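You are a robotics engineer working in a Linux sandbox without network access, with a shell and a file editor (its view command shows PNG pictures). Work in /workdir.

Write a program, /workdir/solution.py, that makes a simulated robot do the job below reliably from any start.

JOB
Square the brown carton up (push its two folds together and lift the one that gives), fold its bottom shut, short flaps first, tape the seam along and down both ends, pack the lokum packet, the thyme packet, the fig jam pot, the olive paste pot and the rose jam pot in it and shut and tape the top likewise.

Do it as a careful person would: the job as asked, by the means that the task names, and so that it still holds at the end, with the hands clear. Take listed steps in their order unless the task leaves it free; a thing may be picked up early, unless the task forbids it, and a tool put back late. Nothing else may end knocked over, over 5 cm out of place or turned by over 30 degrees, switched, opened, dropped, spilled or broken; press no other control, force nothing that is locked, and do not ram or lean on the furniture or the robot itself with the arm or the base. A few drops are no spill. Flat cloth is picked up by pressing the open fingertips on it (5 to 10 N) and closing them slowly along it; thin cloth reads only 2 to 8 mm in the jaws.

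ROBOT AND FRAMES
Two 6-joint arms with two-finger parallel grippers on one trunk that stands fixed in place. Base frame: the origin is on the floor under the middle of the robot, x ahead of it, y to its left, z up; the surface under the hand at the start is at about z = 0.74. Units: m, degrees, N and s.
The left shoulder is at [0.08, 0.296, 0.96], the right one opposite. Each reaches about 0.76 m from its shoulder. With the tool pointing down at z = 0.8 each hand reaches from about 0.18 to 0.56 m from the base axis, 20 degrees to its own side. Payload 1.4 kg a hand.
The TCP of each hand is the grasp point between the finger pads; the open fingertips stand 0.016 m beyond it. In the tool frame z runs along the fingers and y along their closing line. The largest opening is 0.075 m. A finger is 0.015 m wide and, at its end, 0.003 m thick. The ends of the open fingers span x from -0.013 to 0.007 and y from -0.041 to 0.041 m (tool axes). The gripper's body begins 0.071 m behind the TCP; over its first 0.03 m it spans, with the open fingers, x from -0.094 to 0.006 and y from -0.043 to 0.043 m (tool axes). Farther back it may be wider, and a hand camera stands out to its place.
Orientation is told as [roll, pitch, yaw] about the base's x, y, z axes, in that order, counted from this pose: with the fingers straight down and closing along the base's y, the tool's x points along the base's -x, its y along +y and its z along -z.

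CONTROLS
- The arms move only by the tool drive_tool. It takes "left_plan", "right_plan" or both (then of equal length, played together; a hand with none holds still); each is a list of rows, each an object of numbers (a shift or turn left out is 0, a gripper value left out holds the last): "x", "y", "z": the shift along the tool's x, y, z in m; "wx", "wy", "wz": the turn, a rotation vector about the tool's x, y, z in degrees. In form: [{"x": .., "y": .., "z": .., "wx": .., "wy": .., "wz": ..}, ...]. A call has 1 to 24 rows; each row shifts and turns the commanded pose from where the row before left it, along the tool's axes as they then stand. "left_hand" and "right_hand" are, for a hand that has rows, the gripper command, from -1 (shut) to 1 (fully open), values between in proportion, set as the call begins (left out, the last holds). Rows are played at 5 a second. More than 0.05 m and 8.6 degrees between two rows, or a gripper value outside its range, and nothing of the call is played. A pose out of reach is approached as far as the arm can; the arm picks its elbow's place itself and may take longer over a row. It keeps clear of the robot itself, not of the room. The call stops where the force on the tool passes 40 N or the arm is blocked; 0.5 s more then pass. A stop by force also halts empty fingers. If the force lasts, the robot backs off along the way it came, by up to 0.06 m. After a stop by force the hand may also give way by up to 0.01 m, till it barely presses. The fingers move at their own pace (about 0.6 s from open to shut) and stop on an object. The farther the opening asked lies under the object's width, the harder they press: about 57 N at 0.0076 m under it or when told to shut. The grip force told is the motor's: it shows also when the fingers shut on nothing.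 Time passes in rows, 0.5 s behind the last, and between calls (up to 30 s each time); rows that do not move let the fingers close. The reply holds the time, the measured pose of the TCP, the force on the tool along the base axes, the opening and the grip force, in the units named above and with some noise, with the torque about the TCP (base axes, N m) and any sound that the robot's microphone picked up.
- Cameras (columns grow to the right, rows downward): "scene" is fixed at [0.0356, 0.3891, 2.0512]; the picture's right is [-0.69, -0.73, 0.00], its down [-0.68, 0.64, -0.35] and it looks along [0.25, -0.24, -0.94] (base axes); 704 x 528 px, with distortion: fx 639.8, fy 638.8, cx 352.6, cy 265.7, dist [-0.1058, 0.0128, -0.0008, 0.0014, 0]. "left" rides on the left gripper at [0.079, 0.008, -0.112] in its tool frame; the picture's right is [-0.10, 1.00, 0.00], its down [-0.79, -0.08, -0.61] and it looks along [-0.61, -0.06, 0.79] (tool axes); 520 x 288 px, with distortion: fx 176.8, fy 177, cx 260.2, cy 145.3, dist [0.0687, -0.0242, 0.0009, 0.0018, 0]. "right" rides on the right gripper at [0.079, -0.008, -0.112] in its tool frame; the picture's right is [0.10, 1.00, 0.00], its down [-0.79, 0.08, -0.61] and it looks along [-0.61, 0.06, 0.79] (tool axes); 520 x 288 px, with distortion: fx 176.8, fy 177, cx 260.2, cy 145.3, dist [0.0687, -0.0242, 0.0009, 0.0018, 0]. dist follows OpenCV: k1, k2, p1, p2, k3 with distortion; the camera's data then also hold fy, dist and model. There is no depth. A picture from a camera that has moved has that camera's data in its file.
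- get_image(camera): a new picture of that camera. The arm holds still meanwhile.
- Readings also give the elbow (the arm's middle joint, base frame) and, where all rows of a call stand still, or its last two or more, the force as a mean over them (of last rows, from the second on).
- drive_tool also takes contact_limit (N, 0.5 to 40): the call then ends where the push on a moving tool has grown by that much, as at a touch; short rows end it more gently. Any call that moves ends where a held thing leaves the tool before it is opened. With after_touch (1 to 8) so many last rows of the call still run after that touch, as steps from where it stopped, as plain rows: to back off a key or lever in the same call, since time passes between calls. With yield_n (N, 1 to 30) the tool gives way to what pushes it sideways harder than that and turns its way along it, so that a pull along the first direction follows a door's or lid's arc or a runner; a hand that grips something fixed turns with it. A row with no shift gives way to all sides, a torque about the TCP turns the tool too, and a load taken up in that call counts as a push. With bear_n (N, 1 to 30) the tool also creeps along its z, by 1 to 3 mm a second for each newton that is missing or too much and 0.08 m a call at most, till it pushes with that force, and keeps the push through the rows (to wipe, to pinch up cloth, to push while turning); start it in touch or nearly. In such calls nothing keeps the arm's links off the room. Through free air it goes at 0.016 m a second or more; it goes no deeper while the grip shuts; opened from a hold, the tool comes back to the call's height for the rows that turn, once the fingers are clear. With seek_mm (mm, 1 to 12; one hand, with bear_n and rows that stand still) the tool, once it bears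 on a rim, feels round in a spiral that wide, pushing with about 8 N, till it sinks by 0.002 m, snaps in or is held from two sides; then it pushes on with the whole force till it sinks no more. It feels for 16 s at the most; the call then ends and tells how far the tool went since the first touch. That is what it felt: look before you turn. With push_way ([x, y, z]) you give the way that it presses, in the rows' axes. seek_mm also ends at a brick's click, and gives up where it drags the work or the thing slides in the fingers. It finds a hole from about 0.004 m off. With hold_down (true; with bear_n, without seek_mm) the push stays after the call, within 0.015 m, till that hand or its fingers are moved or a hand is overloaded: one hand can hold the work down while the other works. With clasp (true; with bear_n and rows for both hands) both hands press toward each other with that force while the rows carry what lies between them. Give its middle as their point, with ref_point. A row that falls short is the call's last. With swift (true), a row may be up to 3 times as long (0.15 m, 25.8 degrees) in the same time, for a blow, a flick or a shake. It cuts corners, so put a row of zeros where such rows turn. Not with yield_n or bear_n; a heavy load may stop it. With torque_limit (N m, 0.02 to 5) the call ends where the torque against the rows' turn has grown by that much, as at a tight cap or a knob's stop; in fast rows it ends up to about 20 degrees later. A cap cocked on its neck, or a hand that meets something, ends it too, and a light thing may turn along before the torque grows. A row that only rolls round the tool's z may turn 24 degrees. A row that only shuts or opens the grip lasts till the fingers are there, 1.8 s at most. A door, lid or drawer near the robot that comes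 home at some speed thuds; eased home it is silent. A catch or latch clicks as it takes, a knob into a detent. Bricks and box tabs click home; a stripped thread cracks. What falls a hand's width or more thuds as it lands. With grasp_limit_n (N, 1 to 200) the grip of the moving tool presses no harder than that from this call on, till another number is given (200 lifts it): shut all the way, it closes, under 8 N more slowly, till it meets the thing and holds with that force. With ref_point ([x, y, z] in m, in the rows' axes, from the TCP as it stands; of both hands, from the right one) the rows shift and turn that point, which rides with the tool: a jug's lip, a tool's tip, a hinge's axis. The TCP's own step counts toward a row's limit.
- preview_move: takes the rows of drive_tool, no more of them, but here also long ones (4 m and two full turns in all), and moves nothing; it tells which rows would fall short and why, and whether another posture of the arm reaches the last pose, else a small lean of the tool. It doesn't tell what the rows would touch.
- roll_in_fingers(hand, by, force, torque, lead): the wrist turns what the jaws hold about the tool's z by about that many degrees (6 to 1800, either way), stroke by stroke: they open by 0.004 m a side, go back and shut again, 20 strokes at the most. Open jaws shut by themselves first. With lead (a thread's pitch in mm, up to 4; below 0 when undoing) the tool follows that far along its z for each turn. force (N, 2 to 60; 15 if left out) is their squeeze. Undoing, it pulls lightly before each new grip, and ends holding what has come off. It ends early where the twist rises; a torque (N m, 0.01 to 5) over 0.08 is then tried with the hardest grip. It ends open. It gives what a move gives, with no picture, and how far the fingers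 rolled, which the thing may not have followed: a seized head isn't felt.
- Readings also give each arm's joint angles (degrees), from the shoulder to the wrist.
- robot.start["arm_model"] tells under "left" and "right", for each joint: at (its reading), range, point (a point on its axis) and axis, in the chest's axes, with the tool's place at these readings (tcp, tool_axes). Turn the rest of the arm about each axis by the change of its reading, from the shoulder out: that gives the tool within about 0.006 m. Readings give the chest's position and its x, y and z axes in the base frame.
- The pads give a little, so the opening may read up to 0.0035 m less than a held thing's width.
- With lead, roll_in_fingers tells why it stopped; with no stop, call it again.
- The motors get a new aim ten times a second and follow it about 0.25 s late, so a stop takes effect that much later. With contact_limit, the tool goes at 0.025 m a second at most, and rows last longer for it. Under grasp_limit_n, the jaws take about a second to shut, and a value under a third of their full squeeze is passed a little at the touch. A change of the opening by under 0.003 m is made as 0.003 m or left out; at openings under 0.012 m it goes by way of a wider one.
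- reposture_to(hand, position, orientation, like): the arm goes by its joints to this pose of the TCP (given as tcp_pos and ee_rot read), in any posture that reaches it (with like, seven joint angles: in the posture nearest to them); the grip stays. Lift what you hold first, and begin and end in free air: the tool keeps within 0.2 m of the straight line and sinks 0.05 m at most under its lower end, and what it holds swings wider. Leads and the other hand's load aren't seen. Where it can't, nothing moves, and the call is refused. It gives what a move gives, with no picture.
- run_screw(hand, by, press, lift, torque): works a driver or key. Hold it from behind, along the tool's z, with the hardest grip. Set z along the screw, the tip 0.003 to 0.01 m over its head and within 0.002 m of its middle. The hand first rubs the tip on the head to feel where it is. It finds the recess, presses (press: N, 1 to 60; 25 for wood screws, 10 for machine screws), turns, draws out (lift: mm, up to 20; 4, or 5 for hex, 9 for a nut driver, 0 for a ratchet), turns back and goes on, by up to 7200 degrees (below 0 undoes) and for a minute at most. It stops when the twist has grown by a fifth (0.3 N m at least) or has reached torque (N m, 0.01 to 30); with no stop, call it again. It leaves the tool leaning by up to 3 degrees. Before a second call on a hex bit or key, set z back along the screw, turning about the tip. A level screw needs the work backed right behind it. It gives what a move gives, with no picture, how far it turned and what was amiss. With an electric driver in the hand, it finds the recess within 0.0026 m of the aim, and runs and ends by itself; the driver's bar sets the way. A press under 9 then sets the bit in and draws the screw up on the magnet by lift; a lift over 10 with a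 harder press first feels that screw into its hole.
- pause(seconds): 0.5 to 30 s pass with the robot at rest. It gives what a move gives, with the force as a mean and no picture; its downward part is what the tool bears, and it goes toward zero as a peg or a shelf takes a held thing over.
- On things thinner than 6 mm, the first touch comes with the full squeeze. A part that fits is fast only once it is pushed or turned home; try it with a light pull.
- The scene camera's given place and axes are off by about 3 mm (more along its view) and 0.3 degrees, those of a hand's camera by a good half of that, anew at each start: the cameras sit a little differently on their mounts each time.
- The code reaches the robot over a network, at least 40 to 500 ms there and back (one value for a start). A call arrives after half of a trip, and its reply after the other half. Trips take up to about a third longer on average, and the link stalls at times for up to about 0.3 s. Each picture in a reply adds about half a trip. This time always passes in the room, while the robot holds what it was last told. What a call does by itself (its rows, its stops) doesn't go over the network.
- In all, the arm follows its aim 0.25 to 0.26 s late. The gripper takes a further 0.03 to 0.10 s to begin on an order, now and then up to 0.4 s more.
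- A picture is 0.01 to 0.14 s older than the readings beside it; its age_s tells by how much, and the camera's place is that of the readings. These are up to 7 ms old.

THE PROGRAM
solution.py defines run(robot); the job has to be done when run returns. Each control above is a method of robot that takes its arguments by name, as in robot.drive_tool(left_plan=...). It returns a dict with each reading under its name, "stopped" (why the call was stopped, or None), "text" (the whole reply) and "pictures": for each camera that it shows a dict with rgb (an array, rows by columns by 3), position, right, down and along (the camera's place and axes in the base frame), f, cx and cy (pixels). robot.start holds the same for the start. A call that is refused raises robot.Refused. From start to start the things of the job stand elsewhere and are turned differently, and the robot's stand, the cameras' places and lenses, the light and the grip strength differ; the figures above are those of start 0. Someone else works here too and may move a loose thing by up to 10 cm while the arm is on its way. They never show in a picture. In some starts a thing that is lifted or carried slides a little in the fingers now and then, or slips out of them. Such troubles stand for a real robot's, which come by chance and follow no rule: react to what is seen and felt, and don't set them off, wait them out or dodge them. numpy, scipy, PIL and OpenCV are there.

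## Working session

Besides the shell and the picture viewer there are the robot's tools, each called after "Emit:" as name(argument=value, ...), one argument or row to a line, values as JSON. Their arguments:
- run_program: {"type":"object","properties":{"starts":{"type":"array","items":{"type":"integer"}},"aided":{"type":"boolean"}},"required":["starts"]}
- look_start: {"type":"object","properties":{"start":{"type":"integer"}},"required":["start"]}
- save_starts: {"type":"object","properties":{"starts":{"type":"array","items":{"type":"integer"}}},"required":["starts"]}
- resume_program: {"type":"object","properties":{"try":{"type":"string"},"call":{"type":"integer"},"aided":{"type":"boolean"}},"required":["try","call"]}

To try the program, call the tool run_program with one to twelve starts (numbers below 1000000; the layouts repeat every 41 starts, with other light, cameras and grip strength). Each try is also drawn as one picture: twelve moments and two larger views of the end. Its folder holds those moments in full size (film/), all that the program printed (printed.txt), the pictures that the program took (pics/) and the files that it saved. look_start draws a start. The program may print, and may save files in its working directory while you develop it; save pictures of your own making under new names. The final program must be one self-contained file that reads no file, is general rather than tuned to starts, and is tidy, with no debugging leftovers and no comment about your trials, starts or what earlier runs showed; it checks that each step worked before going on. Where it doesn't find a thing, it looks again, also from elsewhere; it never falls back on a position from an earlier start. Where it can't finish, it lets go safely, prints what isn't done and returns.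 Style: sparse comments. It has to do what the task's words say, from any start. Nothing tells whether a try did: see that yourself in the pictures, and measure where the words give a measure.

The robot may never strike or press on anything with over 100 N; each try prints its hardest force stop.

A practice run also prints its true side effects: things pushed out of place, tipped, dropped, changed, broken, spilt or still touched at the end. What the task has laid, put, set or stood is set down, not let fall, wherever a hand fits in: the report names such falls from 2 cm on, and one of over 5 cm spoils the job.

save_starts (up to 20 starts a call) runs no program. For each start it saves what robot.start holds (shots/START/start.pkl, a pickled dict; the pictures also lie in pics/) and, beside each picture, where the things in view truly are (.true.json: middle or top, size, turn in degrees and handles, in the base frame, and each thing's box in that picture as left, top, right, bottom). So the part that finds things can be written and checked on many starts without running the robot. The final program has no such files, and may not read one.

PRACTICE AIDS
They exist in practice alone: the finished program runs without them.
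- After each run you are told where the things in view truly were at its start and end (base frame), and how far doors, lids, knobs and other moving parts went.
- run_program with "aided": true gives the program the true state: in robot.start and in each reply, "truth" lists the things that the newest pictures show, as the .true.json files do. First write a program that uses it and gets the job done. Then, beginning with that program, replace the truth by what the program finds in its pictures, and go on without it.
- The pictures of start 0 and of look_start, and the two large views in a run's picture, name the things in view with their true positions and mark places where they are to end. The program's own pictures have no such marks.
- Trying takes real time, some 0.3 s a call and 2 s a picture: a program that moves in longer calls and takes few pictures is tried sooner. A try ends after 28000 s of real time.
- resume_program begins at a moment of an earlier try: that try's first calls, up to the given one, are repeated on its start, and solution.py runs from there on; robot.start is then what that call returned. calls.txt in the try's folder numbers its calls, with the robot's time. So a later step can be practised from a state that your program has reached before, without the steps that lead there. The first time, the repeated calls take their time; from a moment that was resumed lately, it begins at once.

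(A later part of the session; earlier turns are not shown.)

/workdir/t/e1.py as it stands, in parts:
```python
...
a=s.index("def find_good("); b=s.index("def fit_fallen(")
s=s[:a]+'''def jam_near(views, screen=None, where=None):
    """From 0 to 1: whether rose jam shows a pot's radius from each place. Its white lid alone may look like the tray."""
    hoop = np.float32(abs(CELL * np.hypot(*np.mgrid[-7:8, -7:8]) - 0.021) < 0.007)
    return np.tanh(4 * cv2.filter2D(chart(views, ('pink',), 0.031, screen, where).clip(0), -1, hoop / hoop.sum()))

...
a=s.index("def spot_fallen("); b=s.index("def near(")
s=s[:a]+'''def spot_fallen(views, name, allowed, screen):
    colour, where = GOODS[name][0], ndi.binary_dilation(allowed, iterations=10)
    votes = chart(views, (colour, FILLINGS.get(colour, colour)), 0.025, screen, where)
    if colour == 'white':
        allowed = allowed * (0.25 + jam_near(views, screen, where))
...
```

View /workdir/v/b.png

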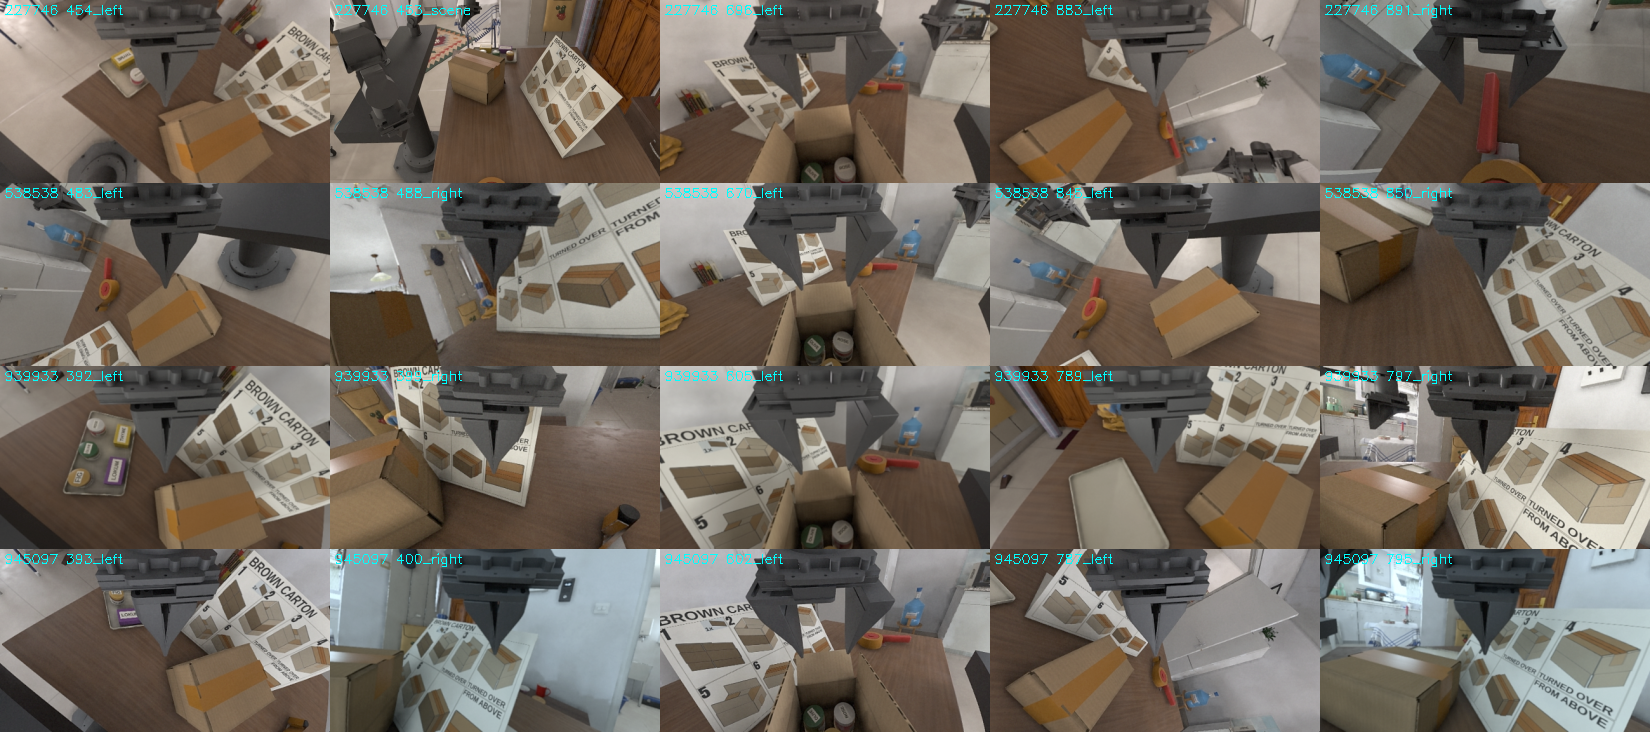

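View /workdir/v/c.png

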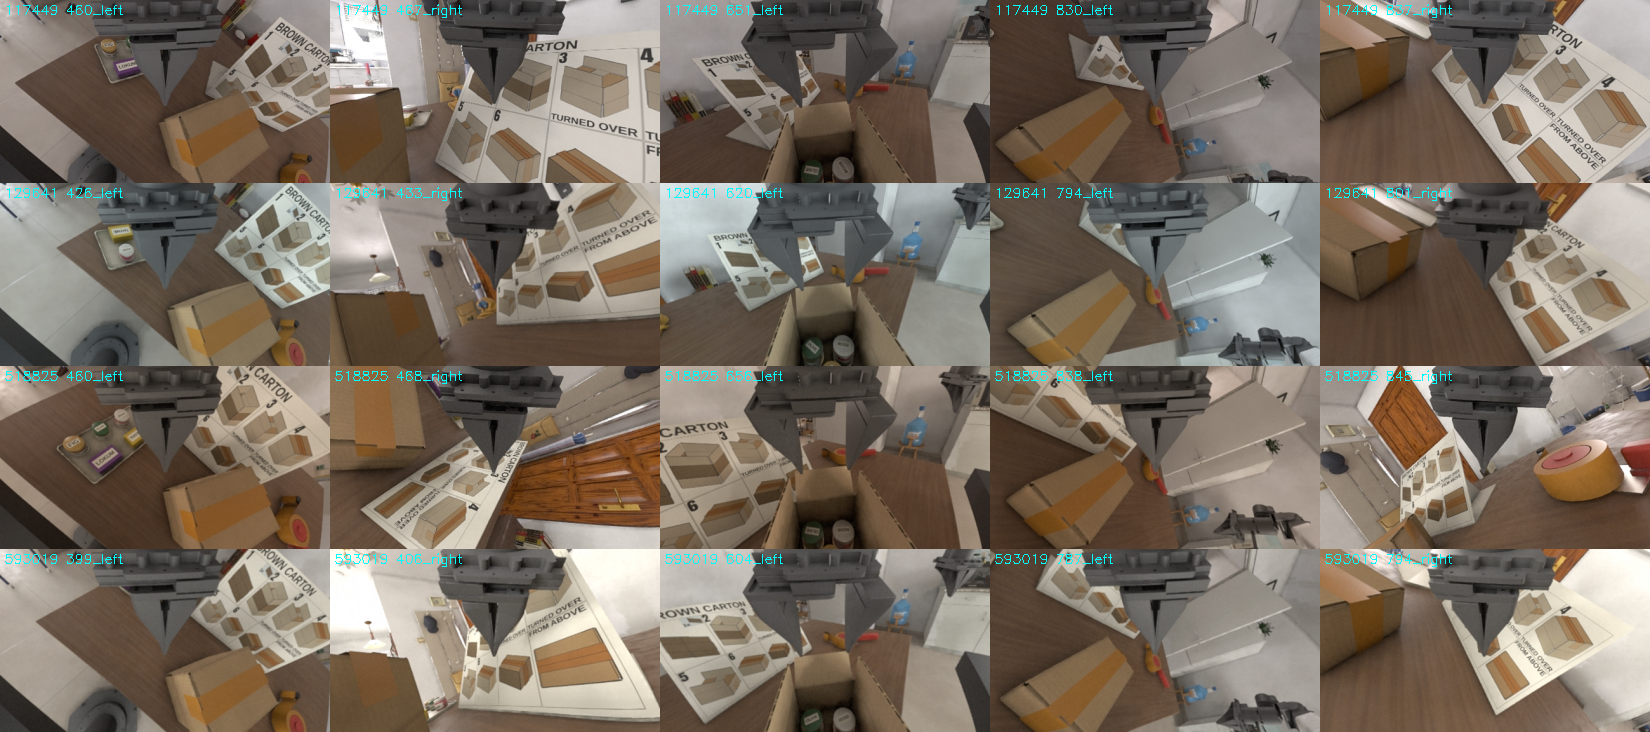

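View /workdir/v/a.png

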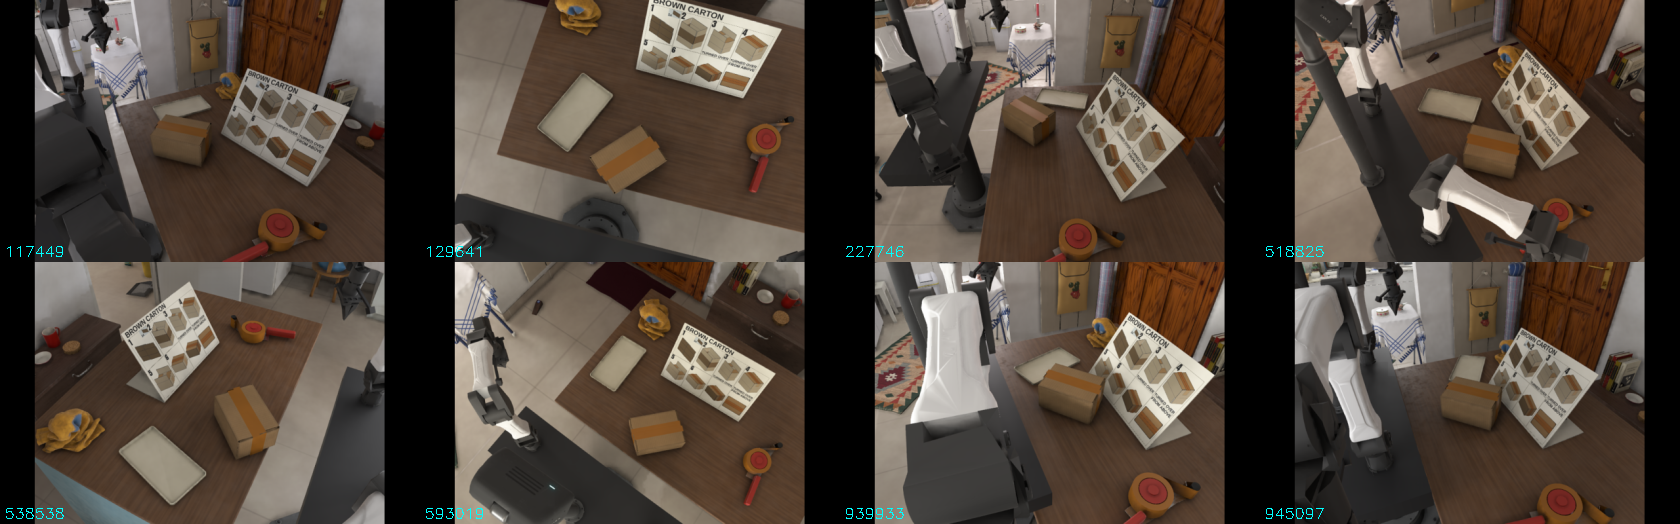

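```bash
cd /workdir && python - <<'EOF'
import cv2,glob,numpy as np
def pic(s,n): return glob.glob(f'runs/100_start{s}/pics/*{n}.png')[0]
def up(im,g=.62): return (255*(im/255.)**g).astype(np.uint8).copy()
out=[]
def add(im,label,box=None):
    if box: x,y,w=box; im=im[max(y,0):y+int(w*288/520),max(x,0):x+w]
    im=up(cv2.resize(np.ascontiguousarray(im),(520,288),interpolation=cv2.INTER_CUBIC)); cv2.putText(im,label,(4,14),0,.5,(255,255,0),1); out.append(im)
add(cv2.imread(pic(227746,'453_scene')),'227746 bottom',(220,140,200))
add(cv2.imread(pic(227746,'882_scene')),'227746 top',(220,140,200))
add(cv2.imread(pic(939933,'399_right'))[::-1,::-1],'939933 bottom')
add(cv2.imread(pic(939933,'797_right'))[::-1,::-1],'939933 top')
add(cv2.imread(pic(945097,'400_right'))[::-1,::-1],'945097 bottom')
add(cv2.imread(pic(945097,'795_right'))[::-1,::-1],'945097 top')
add(cv2.imread(pic(518825,'468_right'))[::-1,::-1],'518825 bottom')
add(cv2.imread(pic(518825,'845_right'))[::-1,::-1],'518825 top')
add(cv2.imread(sorted(glob.glob('runs/100_start518825/film/*'))[-1]),'518825 end',(280,200,260))
cv2.imwrite('v/a.png',np.vstack([np.hstack(out[k:k+3]) for k in (0,3,6)]))
EOF
grep -n "pause" steps.py table.py work.py core.py plan.py | head; sed -n '/def pack_one\|def pack(/,/^    def /p' steps.py | head -70; grep -n "    def " steps.py
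```

```text
steps.py:209:            self.robot.pause(seconds=15)
steps.py:240:                self.robot.pause(seconds=dwell)
steps.py:274:        self.robot.pause(seconds=6)
steps.py:606:        self.robot.pause(seconds=6)
steps.py:735:        self.robot.pause(seconds=12)
46:    def pin(self):
48:        def at(x, z):
53:        def height():
75:    def open_flat(self):
77:        def under(y, z):
80:        def lift(angle, force):
98:    def stand_up(self):
100:        def at(frame, point, pitch, width=0):
104:        def hook(pitch, raised=0, width=0.05, shift=(-0.05, 0, -0.008)):
129:    def square_up(self):
141:    def flap_aims(self, goal, grip):
145:    def take_flap(self, hand, grips, goal=None):
157:    def leave_flap(self, hand):
163:    def lead(self, hand, grip, goal):
169:    def is_at(self, place, slack=1):
173:    def shift(self, goal, slack=1):
175:        def handy(choice):
191:    def fold_short(self, hand):
193:        def push(angle, force=0, gap=0):
217:    def check_flap(self, wall, angle):
226:    def bend_long(self, wall, most, lean, dwell):
228:        def at(angle, force=0, out=0):
249:    def fold_back_flap(self):
251:        def push(angle, force=0, gap=0):
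255:        def hold(up, force=0, aside=0):
278:    def press_back_flap(self):
280:        def press(angle, force=0, up=0):
290:    def fold_bottom_shorts(self):
304:    def fold_longs(self):
320:    def take_gun(self):
322:        def aims(_):
326:        def handy(place):
350:    def check_hold(self):
361:    def hold_flaps(self):
363:        def press(angle, force):
374:    def run_tape(self):
376:        def roll(y, z, lean, ahead=0, down=0, tilt=0):
379:        def roller():
382:        def unrolls(stop, force):
388:        def hold(force, up=0, out=0):
456:    def check_tape(self):
471:    def tape(self):
492:    def drag_shut(self, goal):
497:    def nudge(self, goal):
499:        def contact(wall, offset):
502:        def change(wall, offset, length):
507:        def aims(wall, offset, length, option):
511:        def tool(azimuth, lean, roll):
514:        def hands(wall, offset, length):
543:    def tip_over(self, force, askew):
545:        def pivot(hand, option, y, z, gap=0, force=0):
550:        def aims(hand, option, stages=1):
553:        def both(*way, **options):
557:        def space():
583:    def turn_over(self):
590:    def splay(self):
592:        def push(hand, angle, force=0, gap=0):
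598:        def above(aim):
611:    def make_ready(self):
621:    def picks(self, name, skip):
623:        def aims(option):
630:    def retrieve(self, name):
632:        def footprint(place):
635:        def tipping_places(tip):
663:    def stow(self, name):
665:        def put(x, y, z, lean):
668:        def discs(x, y):
671:        def crowding(slot):
675:        def lower(slot):
708:    def pack_good(self, name):
723:    def fold_top_shorts(self):
724:        def push(hand, angle, force=0, gap=0):
743:    def put_back(self):
759:    def let_go(self):
778:    def recover(self):
788:    def do(self, step):
803:    def note(self, *words):
```

View /workdir/v/a.png

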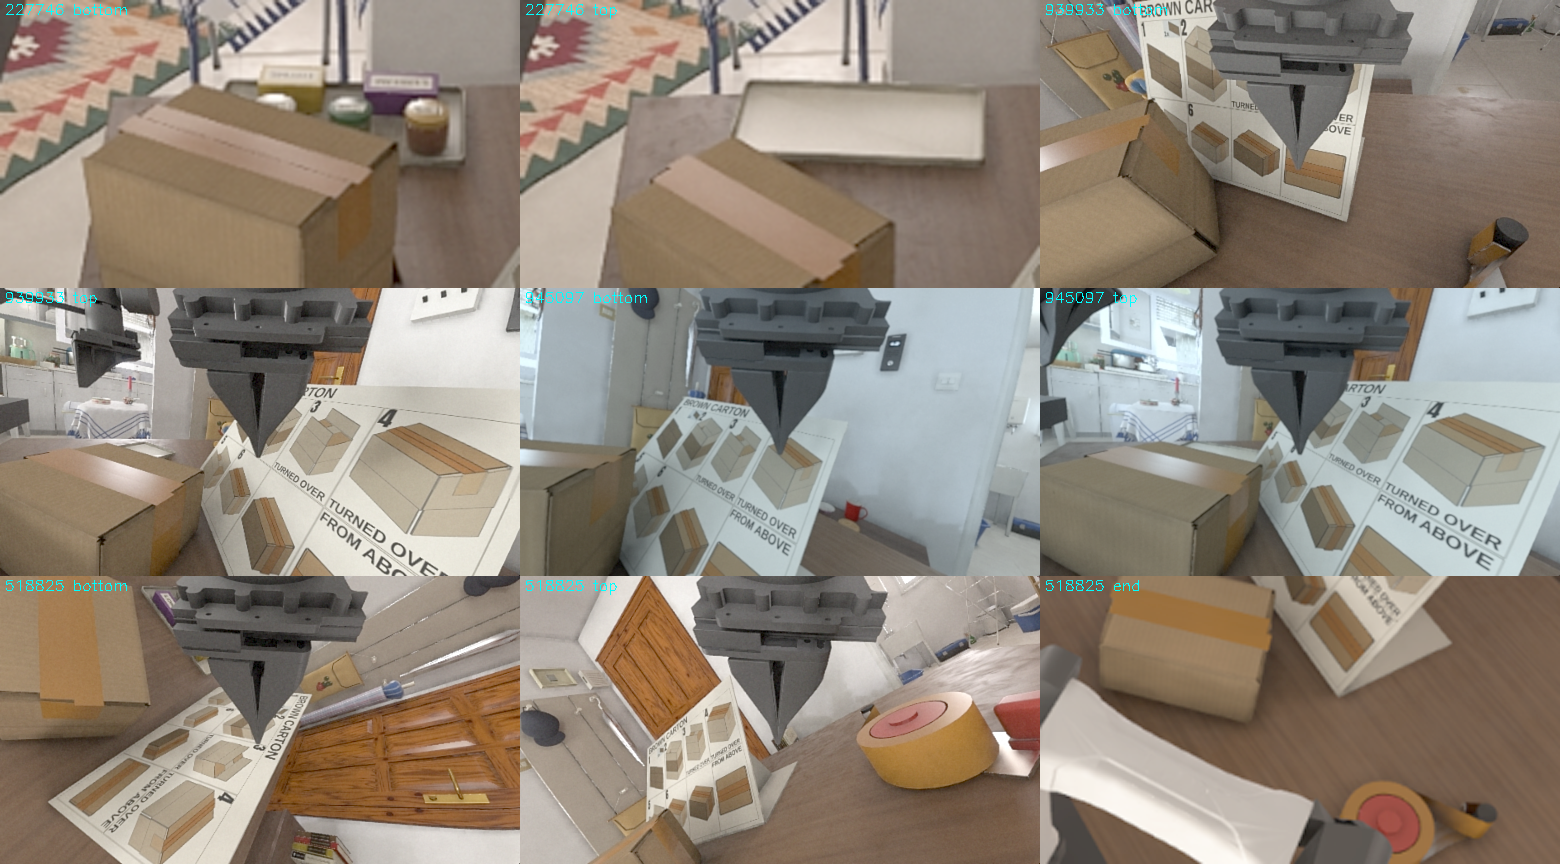

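```bash
cd /workdir && sed -n '320,360p;621,722p' steps.py && python - <<'EOF'
import glob,os,cv2,numpy as np
for d in sorted(glob.glob('runs/099_*')+glob.glob('runs/100_*')):
    C=[l.split() for l in open(d+'/calls.txt')]
    P=[k for k,c in enumerate(C) if c[3]=='pause']
    seq=[0]+P+[len(C)]
    print(d.split('start')[1],' '.join('%3d/%2d'%(b-a,sum(c[3]=='get_image' for c in C[a:b])) for a,b in zip(seq,seq[1:])))
im=cv2.imread(glob.glob('runs/100_start518825/pics/*845_right.png')[0])[::-1,::-1][208:288,80:220]
a=cv2.resize(np.ascontiguousarray(im),(700,400),interpolation=cv2.INTER_CUBIC)
F=sorted(glob.glob('runs/100_start518825/pics/*.png'),key=lambda f:int(os.path.basename(f).split('_')[0])); print([os.path.basename(f) for f in F[-16:]])
b=cv2.resize(cv2.imread('runs/100_start518825/film.png'),None,fx=.7,fy=.7,interpolation=cv2.INTER_AREA); print(b.shape)
cv2.imwrite('v/a.png',(255*(a/255.)**.7).astype(np.uint8))
EOF
```

```text
    def take_gun(self):
        """Turns the lying gun so that the hand can take it the way that it tapes, and lifts it."""
        def aims(_):
            pose = lying_gun(self.places['tape gun']) @ TAPING_GRIP
            return [pose + 0.07 * Z, pose]

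        def handy(place):
            poses = [lying_gun(place) @ grip + z * Z for grip in (TAPING_GRIP, gun_grip(-0.08, 25, -1)) for z in (0, 0.07)]
            return min(map(self.right.room, poses)) > 12

        for _ in range(3):
            if min(map(self.right.room, aims(0))) < 5:
                goal = next(filter(handy, self.spots('tape gun', range(-30, 91, 10))), None)
                if goal is None:
                    raise Trouble('there is no room to turn the tape gun')
                self.slide_gun(goal)
            self.travel('right', aims(0)[0], 0.06)
            self.locate('tape gun', 'right')
            if min(map(self.right.room, aims(0))) < 5 or aims(0)[0].gap(self.right.aim.pose)[0] > 0.02:
                continue
            self.reach('right', aims(0)[0])
            self.reach('right', aims(0)[1], speed=0.08)
            if 0.018 < self.rig.jaws('right', 0, 200) < 0.027:
                self.hub = hub_pixels(self.eyes.view('right'), self.right.pose @ TAPING_GRIP.inv())
                self.right.load = (4.5, TAPING_GRIP.inv() @ V(0.02, -0.005, 0))
                return self.lift('right', 'tape gun', placed(TAPING_GRIP.inv(), GUN_BALLS), 0.1)
            self.rig.jaws('right', 0.06)
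            self.move('right', aims(0)[0])
        raise Trouble('the tape gun is not to be taken')

    def check_hold(self):
        """The gun has to sit in the fingers as it was taken: its hub's outline keeps to a few pixels."""
        tool, view = self.right.pose, self.eyes.view('right')
        gun = tool @ TAPING_GRIP.inv()
        shift = 0.4 * (self.hub ^ hub_pixels(view, gun)).sum() / np.sqrt(self.hub.sum() + 1)
        self.note('seat', f'{shift:.1f}', self.hub.sum())
        if shift > 2.6 + 0.4 * self.slides:
            self.held['right'] = placed(tool.inv() @ find_held_gun([view], gun), GUN_BALLS)
            self.slides += 1
            raise Slipped('the tape gun has slid in the fingers')

    def picks(self, name, skip):
        """The ways to pick a good for packing, as `choose` takes them."""
        def aims(option):
            pose = good_grip(name, self.places[name], *option)
            return [back(pose, 0.06), pose, pose + 0.06 * Z]

        return dict(hand='left', options=good_grips(name, self.places[name]), aims=aims, width=2 * GOODS[name][1][1] + 0.024,
                    space=self.space('left', (*skip, 'tray'), TRUNK_AIR), cost=lambda option: 0.3 * abs(option[1] - slot_lean(SLOTS[name])))

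    def retrieve(self, name):
        """Stands a fallen good upright where it can be picked; the carton is moved aside for that. One that is stuck in the carton stays there."""
        def footprint(place):
            return box_balls(on_table(*place) + 0.01 * Z, V(0.035, 0.035, 0.001), 0.012)

        def tipping_places(tip):
            places = [V(*self.pack_spot[:2], 0) + shift for shift in product((0, 0.04, -0.03), (0.08, 0.04, 0.12, 0), range(0, 360, 15))]
            clear = self.space(skip=('table', name))
            return [place for place in places if clear.clearance(footprint(place)).min() > 0 and self.choose(**self.regrip(name, [place], tip, place))][:16]

        for _ in range(7):
            self.look_for(name)
            lie, self.lost[name] = self.lies[name], 0.12
            in_the_way = Space(self.carton.but(self.pack_spot).plates()).clearance(footprint(self.places[name])).min() < 0.01
            if lie == UPRIGHT and (name in self.on_tray() or not in_the_way and self.choose(**self.picks(name, GOODS))):
                return
            if (abs(self.carton.frame.inv() @ V(*self.places[name][:2], TABLE)) < (WIDE / 2, LONG / 2, 1)).all():
                if not self.carry(name, [self.homes[name]]):
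                    del self.places[name]
                    return
            elif not self.is_at(aside := self.pack_spot - 0.19 * Y, 3):
                self.shift(aside, 2.5)
                self.park('right')
            elif lie == UPRIGHT:
                if not self.carry(name, [self.homes[name]]):
                    return
            else:
                tips = (84, 68) if GOODS[name][2] else (55,)
                goals = tipping_places(tips[-1])
                if not any(self.carry(name, goals, tip) for tip in (*tips, 0)):
                    break
        raise Trouble(f'the fallen {name} is not to be set upright')

    def stow(self, name):
        """Sets the good down in the carton: in its own slot, else in a free one, else where it comes to rest lowest."""
        def put(x, y, z, lean):
            return self.carton.frame @ tip_at(V(x, y, z + 2 * half[2] - 0.011), ry(-400 * x) @ leaning(-90, lean), HOLD)

        def discs(x, y):
            return tuple(V(x, y + along) for along in ((0,) if is_round else (0.002, 0.034)))

        def crowding(slot):
            overlaps = [max(0, 0.044 - np.linalg.norm(a - b)) for a in discs(*slot) for b in self.packed]
            return sum(overlaps) + 0.03 * np.linalg.norm(V(*slot) - SLOTS[name])

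        def lower(slot):
            (x, y), lean = slot, slot_lean(slot)
            way = [over, put(0, np.clip(y, -0.04, 0), 0.12, max(lean, 15)), put(0.8 * x, y, 0.062, lean)]
            self.move('left', *way, speed=0.08)
            self.reach('left', way[-1], 0.003)
            self.move('left', put(x, y, 0.02, lean), Aim(put(x, y, 0.013, lean), -Z), speed=0.05, wait=1)
            self.note('put', name)
            heights[slot] = (self.left.tip - self.left.aim.pose @ TIP)[2]
            return way[::-1]

        (_, half, is_round), heights = GOODS[name], {}
        self.travel('left', put(0, -0.03, 0.195, 25))
        self.see('scene', 'left')
        if not self.is_at(self.pack_spot, 3.5):
            raise Trouble('the carton is not in its place for packing')
        over = put(0, -0.03, 0.195, 25)
        for slot in sorted([SLOTS[name], *SPARE_SLOTS], key=crowding)[:5]:
            way_out = lower(slot)
            if heights[slot] < 0.016:
                break
            self.move('left', *way_out, speed=0.12)
        else:
            if min(heights.values()) > 0.04:
                raise Trouble(f'there is no room for the {name} in the carton')
            way_out = lower(min(heights, key=heights.get))
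        point = self.left.pose @ HOLD
        self.unload('left')
        self.rig.jaws('left', self.left.width + 0.012)
        self.move('left', *way_out, speed=0.12)
        self.note('left', name)
        self.see('scene', 'left')
        self.packed += discs(*(self.carton.frame.inv() @ point)[:2])

    def pack_good(self, name):
        if name in self.lost and name in self.places:
            self.retrieve(name)
        if name not in self.places:
            return
        self.make_ready()
        self.lost[name] = 0.12
        self.homes.setdefault(name, self.places[name])
        if self.choose(**self.picks(name, GOODS)) is None and name in self.on_tray():
            self.find_goods(self.places['tray'], self.on_tray())
            self.clear_tray()
        how = self.picks(name, [name] if self.choose(**self.picks(name, [name])) else GOODS)
        self.take_good(name, *how['aims'](self.approach(look=lambda: self.locate(name, 'left'), **how))[:2])
        self.stow(name)

282699 153/55  25/ 6  41/12  20/ 4  10/ 4 173/43 144/37  38/12  21/ 4  17/ 6 110/20
389671 148/55  26/ 6  42/12  20/ 4  10/ 4 170/43 138/37  39/12  20/ 4  19/ 6 109/20
624325 183/60  27/ 6  42/12  20/ 4  10/ 4 196/52 144/37  37/12  21/ 4  19/ 6 131/25
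644186 203/67  27/ 6  41/12  20/ 4  10/ 4 190/47 156/42  36/12  19/ 4  18/ 6 134/25
813556 149/55  25/ 6  39/12  20/ 4  10/ 4 176/45 155/37  39/12  20/ 4  17/ 6 111/20
819744 220/73  24/ 6  39/12  20/ 4  10/ 4 174/44 143/37  37/12  19/ 4  19/ 6 136/25
908574 226/74  24/ 6  40/12  21/ 4  10/ 4 199/52 136/37  36/12  20/ 4  18/ 6 150/31
976689 205/67  25/ 6  38/12  20/ 4  10/ 4 164/44 172/46  38/12  20/ 4  18/ 6 136/25
117449 162/56  25/ 6  41/12  20/ 4  10/ 4 245/64 139/37  38/12  20/ 4  17/ 6 130/25
129641 202/70  25/ 6  39/12  20/ 4  10/ 4 176/44 137/37  37/12  19/ 4  17/ 6 134/25
227746 206/67  25/ 6  41/12  20/ 4  10/ 4 206/52 183/46  37/12  20/ 4  17/ 6 139/24
518825 188/63  27/ 6  39/12  20/ 4  10/ 4 216/56 143/37  39/12  20/ 4  19/ 6 137/25
538538 247/80  25/ 6  41/12  20/ 4  14/ 6 171/43 141/37  38/12  19/ 4  16/ 6 132/24
593019 178/60  25/ 6  38/12  19/ 4  10/ 4 177/44 150/37  37/12  20/ 4  19/ 6 133/27
939933 166/56  25/ 6  40/12  19/ 4  10/ 4 197/52 139/37  40/12  21/ 4  18/ 6 130/25
945097 164/56  26/ 6  40/12  20/ 4  10/ 4 192/48 141/37  40/12  19/ 4  18/ 6 139/25
['787_right.png', '837_scene.png', '838_left.png', '839_scene.png', '840_scene.png', '842_left.png', '843_scene.png', '845_right.png', '847_scene.png', '848_right.png', '866_scene.png', '867_right.png', '870_scene.png', '871_left.png', '891_scene.png', '892_left.png']
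(700, 896, 3)
```

View /workdir/v/a.png

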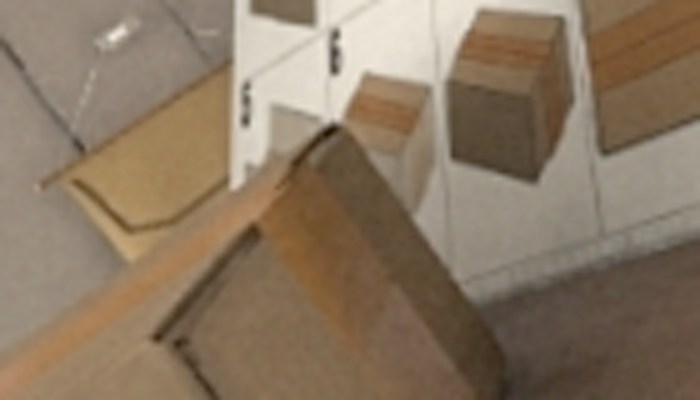

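```bash
cd /workdir && cat > t/s1.py <<'EOF'
import glob,os,cv2,numpy as np,sys
phase=int(sys.argv[1]); cams=sys.argv[2].split(','); rows=[]; cols=10
for s in sys.argv[3:]:
    d=(glob.glob(f'/workdir/runs/099_start{s}')+glob.glob(f'/workdir/runs/100_start{s}'))[0]
    C=[l.split() for l in open(d+'/calls.txt')]; P=[0]+[k for k,c in enumerate(C) if c[3]=='pause']+[len(C)]
    F=sorted(glob.glob(d+'/pics/*.png'),key=lambda f:int(os.path.basename(f).split('_')[0]))
    G=[k for k,c in enumerate(C) if c[3]=='get_image']; F=F[-len(G):]
    ims=[]
    for g,f in zip(G,F):
        if P[phase]<g<P[phase+1] and any(c in os.path.basename(f) for c in cams):
            im=cv2.imread(f)[::-1,::-1][:,60:460]; im=(255*(cv2.resize(np.ascontiguousarray(im),(176,127),interpolation=cv2.INTER_AREA)/255.)**.75).astype(np.uint8)
            cv2.putText(im,s[:3]+' '+os.path.basename(f)[:5],(2,11),0,.4,(255,255,0),1); ims.append(im)
    ims+=[np.zeros((127,176,3),np.uint8)]*(-len(ims)%cols)
    rows+=[np.hstack(ims[k:k+cols]) for k in range(0,len(ims),cols)]
cv2.imwrite('/workdir/v/a.png',np.vstack(rows))
EOF
python t/s1.py 6 left 644186 976689 227746 && cp v/a.png v/b.png && python t/s1.py 5 right 117449 518825 624325 908574 227746 939933
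```

```text
(no output)
```

View /workdir/v/b.png

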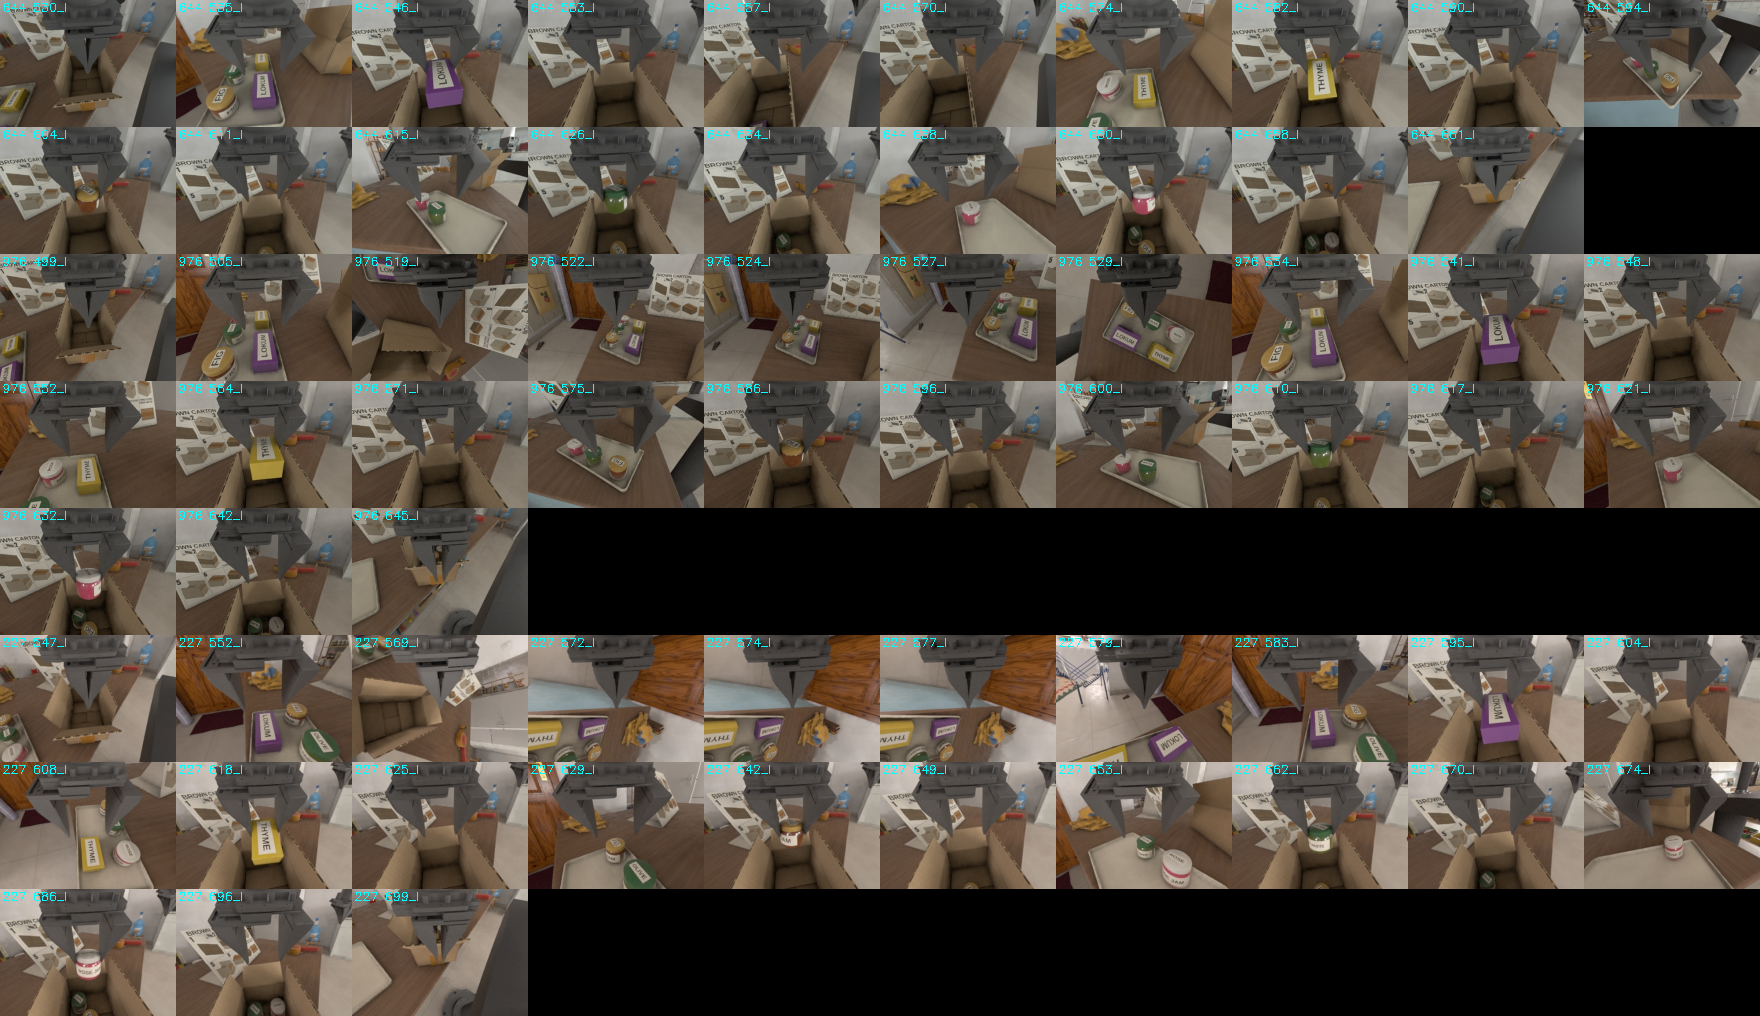

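View /workdir/v/a.png

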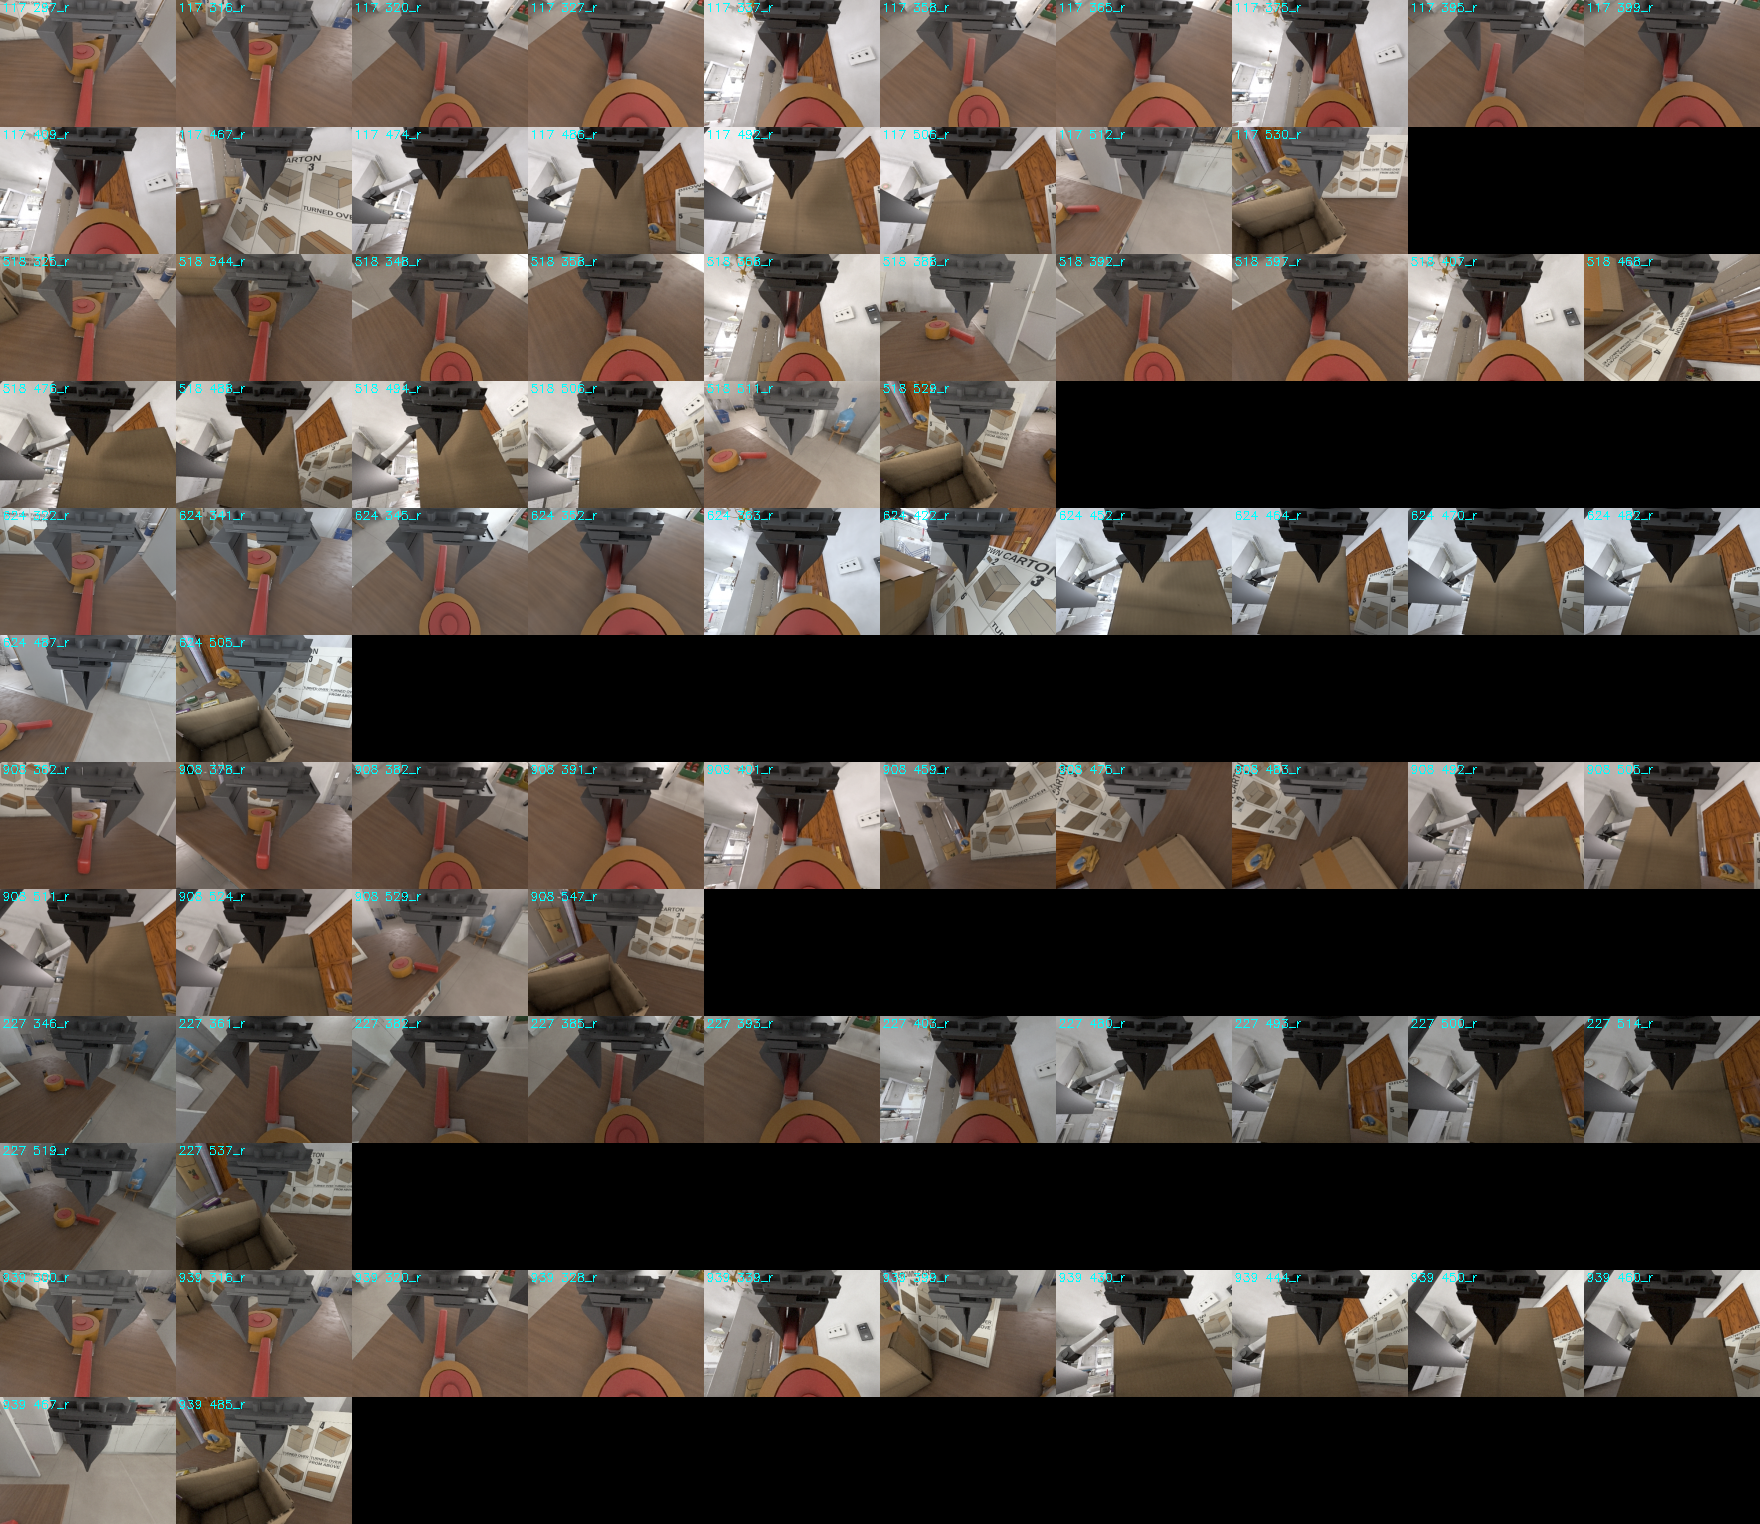

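```bash
cd /workdir && python t/s1.py 10 right 908574 593019 117449 518825; cmp solution.py runs/100_start518825/solution.py && cmp solution.py runs/099_start819744/solution.py && echo "final file = the one that ran"; grep -nE "^import|^from" solution.py; echo "-- leftovers:"; grep -nE "open\(|pickle|imread|imwrite|np\.load|truth|\.note\(|def note|sleep|TODO|debug" solution.py; echo "-- prints:"; grep -n "print(" solution.py; tail -18 solution.py
```

```text
final file = the one that ran
2:import re
3:from contextlib import suppress
4:from functools import lru_cache, partial
5:from itertools import product
7:import numpy as np
8:import cv2
9:from scipy import ndimage as ndi
10:from scipy.optimize import minimize
11:from scipy.spatial.transform import Rotation
-- leftovers:
-- prints:
2528:        def footprint(place):
2534:            return [place for place in places if clear.clearance(footprint(place)).min() > 0 and self.choose(**self.regrip(name, [place], tip, place))][:16]
2539:            in_the_way = Space(self.carton.but(self.pack_spot).plates()).clearance(footprint(self.places[name])).min() < 0.01
2710:            print(f'Stopped: {trouble}. Not done: ' + ', '.join(what for _, what in steps[done:]) + '.')
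2712:    print('The carton is packed and taped.')


def run(robot):
    job = Job(robot)
    steps = [(job.look_round, 'finding the things'), (job.clear_tray, 'making room'), (job.square_up, 'squaring the carton up'),
             (job.fold_bottom_shorts, 'the short bottom flaps'), (job.fold_longs, 'the long bottom flaps'), (job.tape, 'taping the bottom'),
             (job.turn_over, 'turning the carton over'), *((partial(job.pack_good, name), f'packing the {name}') for name in SLOTS),
             (job.fold_top_shorts, 'the short top flaps'), (job.fold_longs, 'the long top flaps'), (job.tape, 'taping the top'),
             (job.put_back, 'putting the tape gun and the tray back')]
    for done, (step, _) in enumerate(steps):
        try:
            job.do(step)
        except Trouble as trouble:
            with suppress(*MISHAPS, robot.Refused):
                job.let_go()
            print(f'Stopped: {trouble}. Not done: ' + ', '.join(what for _, what in steps[done:]) + '.')
            return
    print('The carton is packed and taped.')
```

View /workdir/v/a.png

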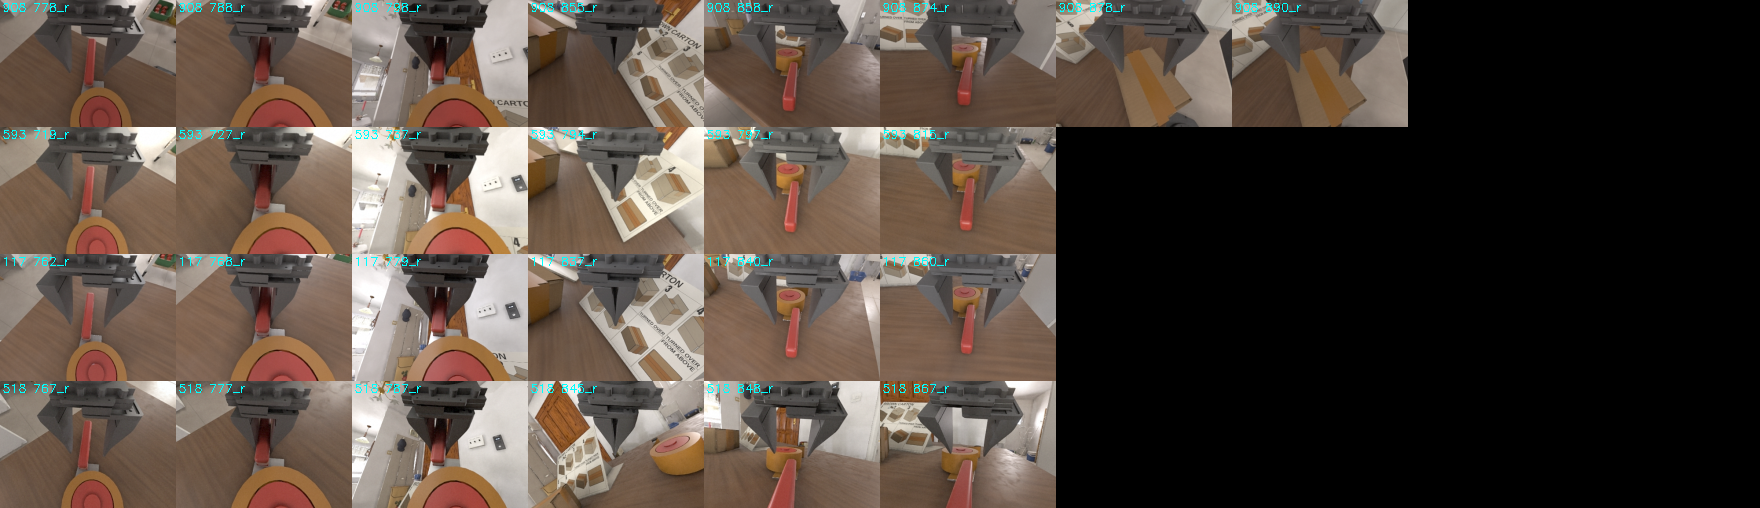

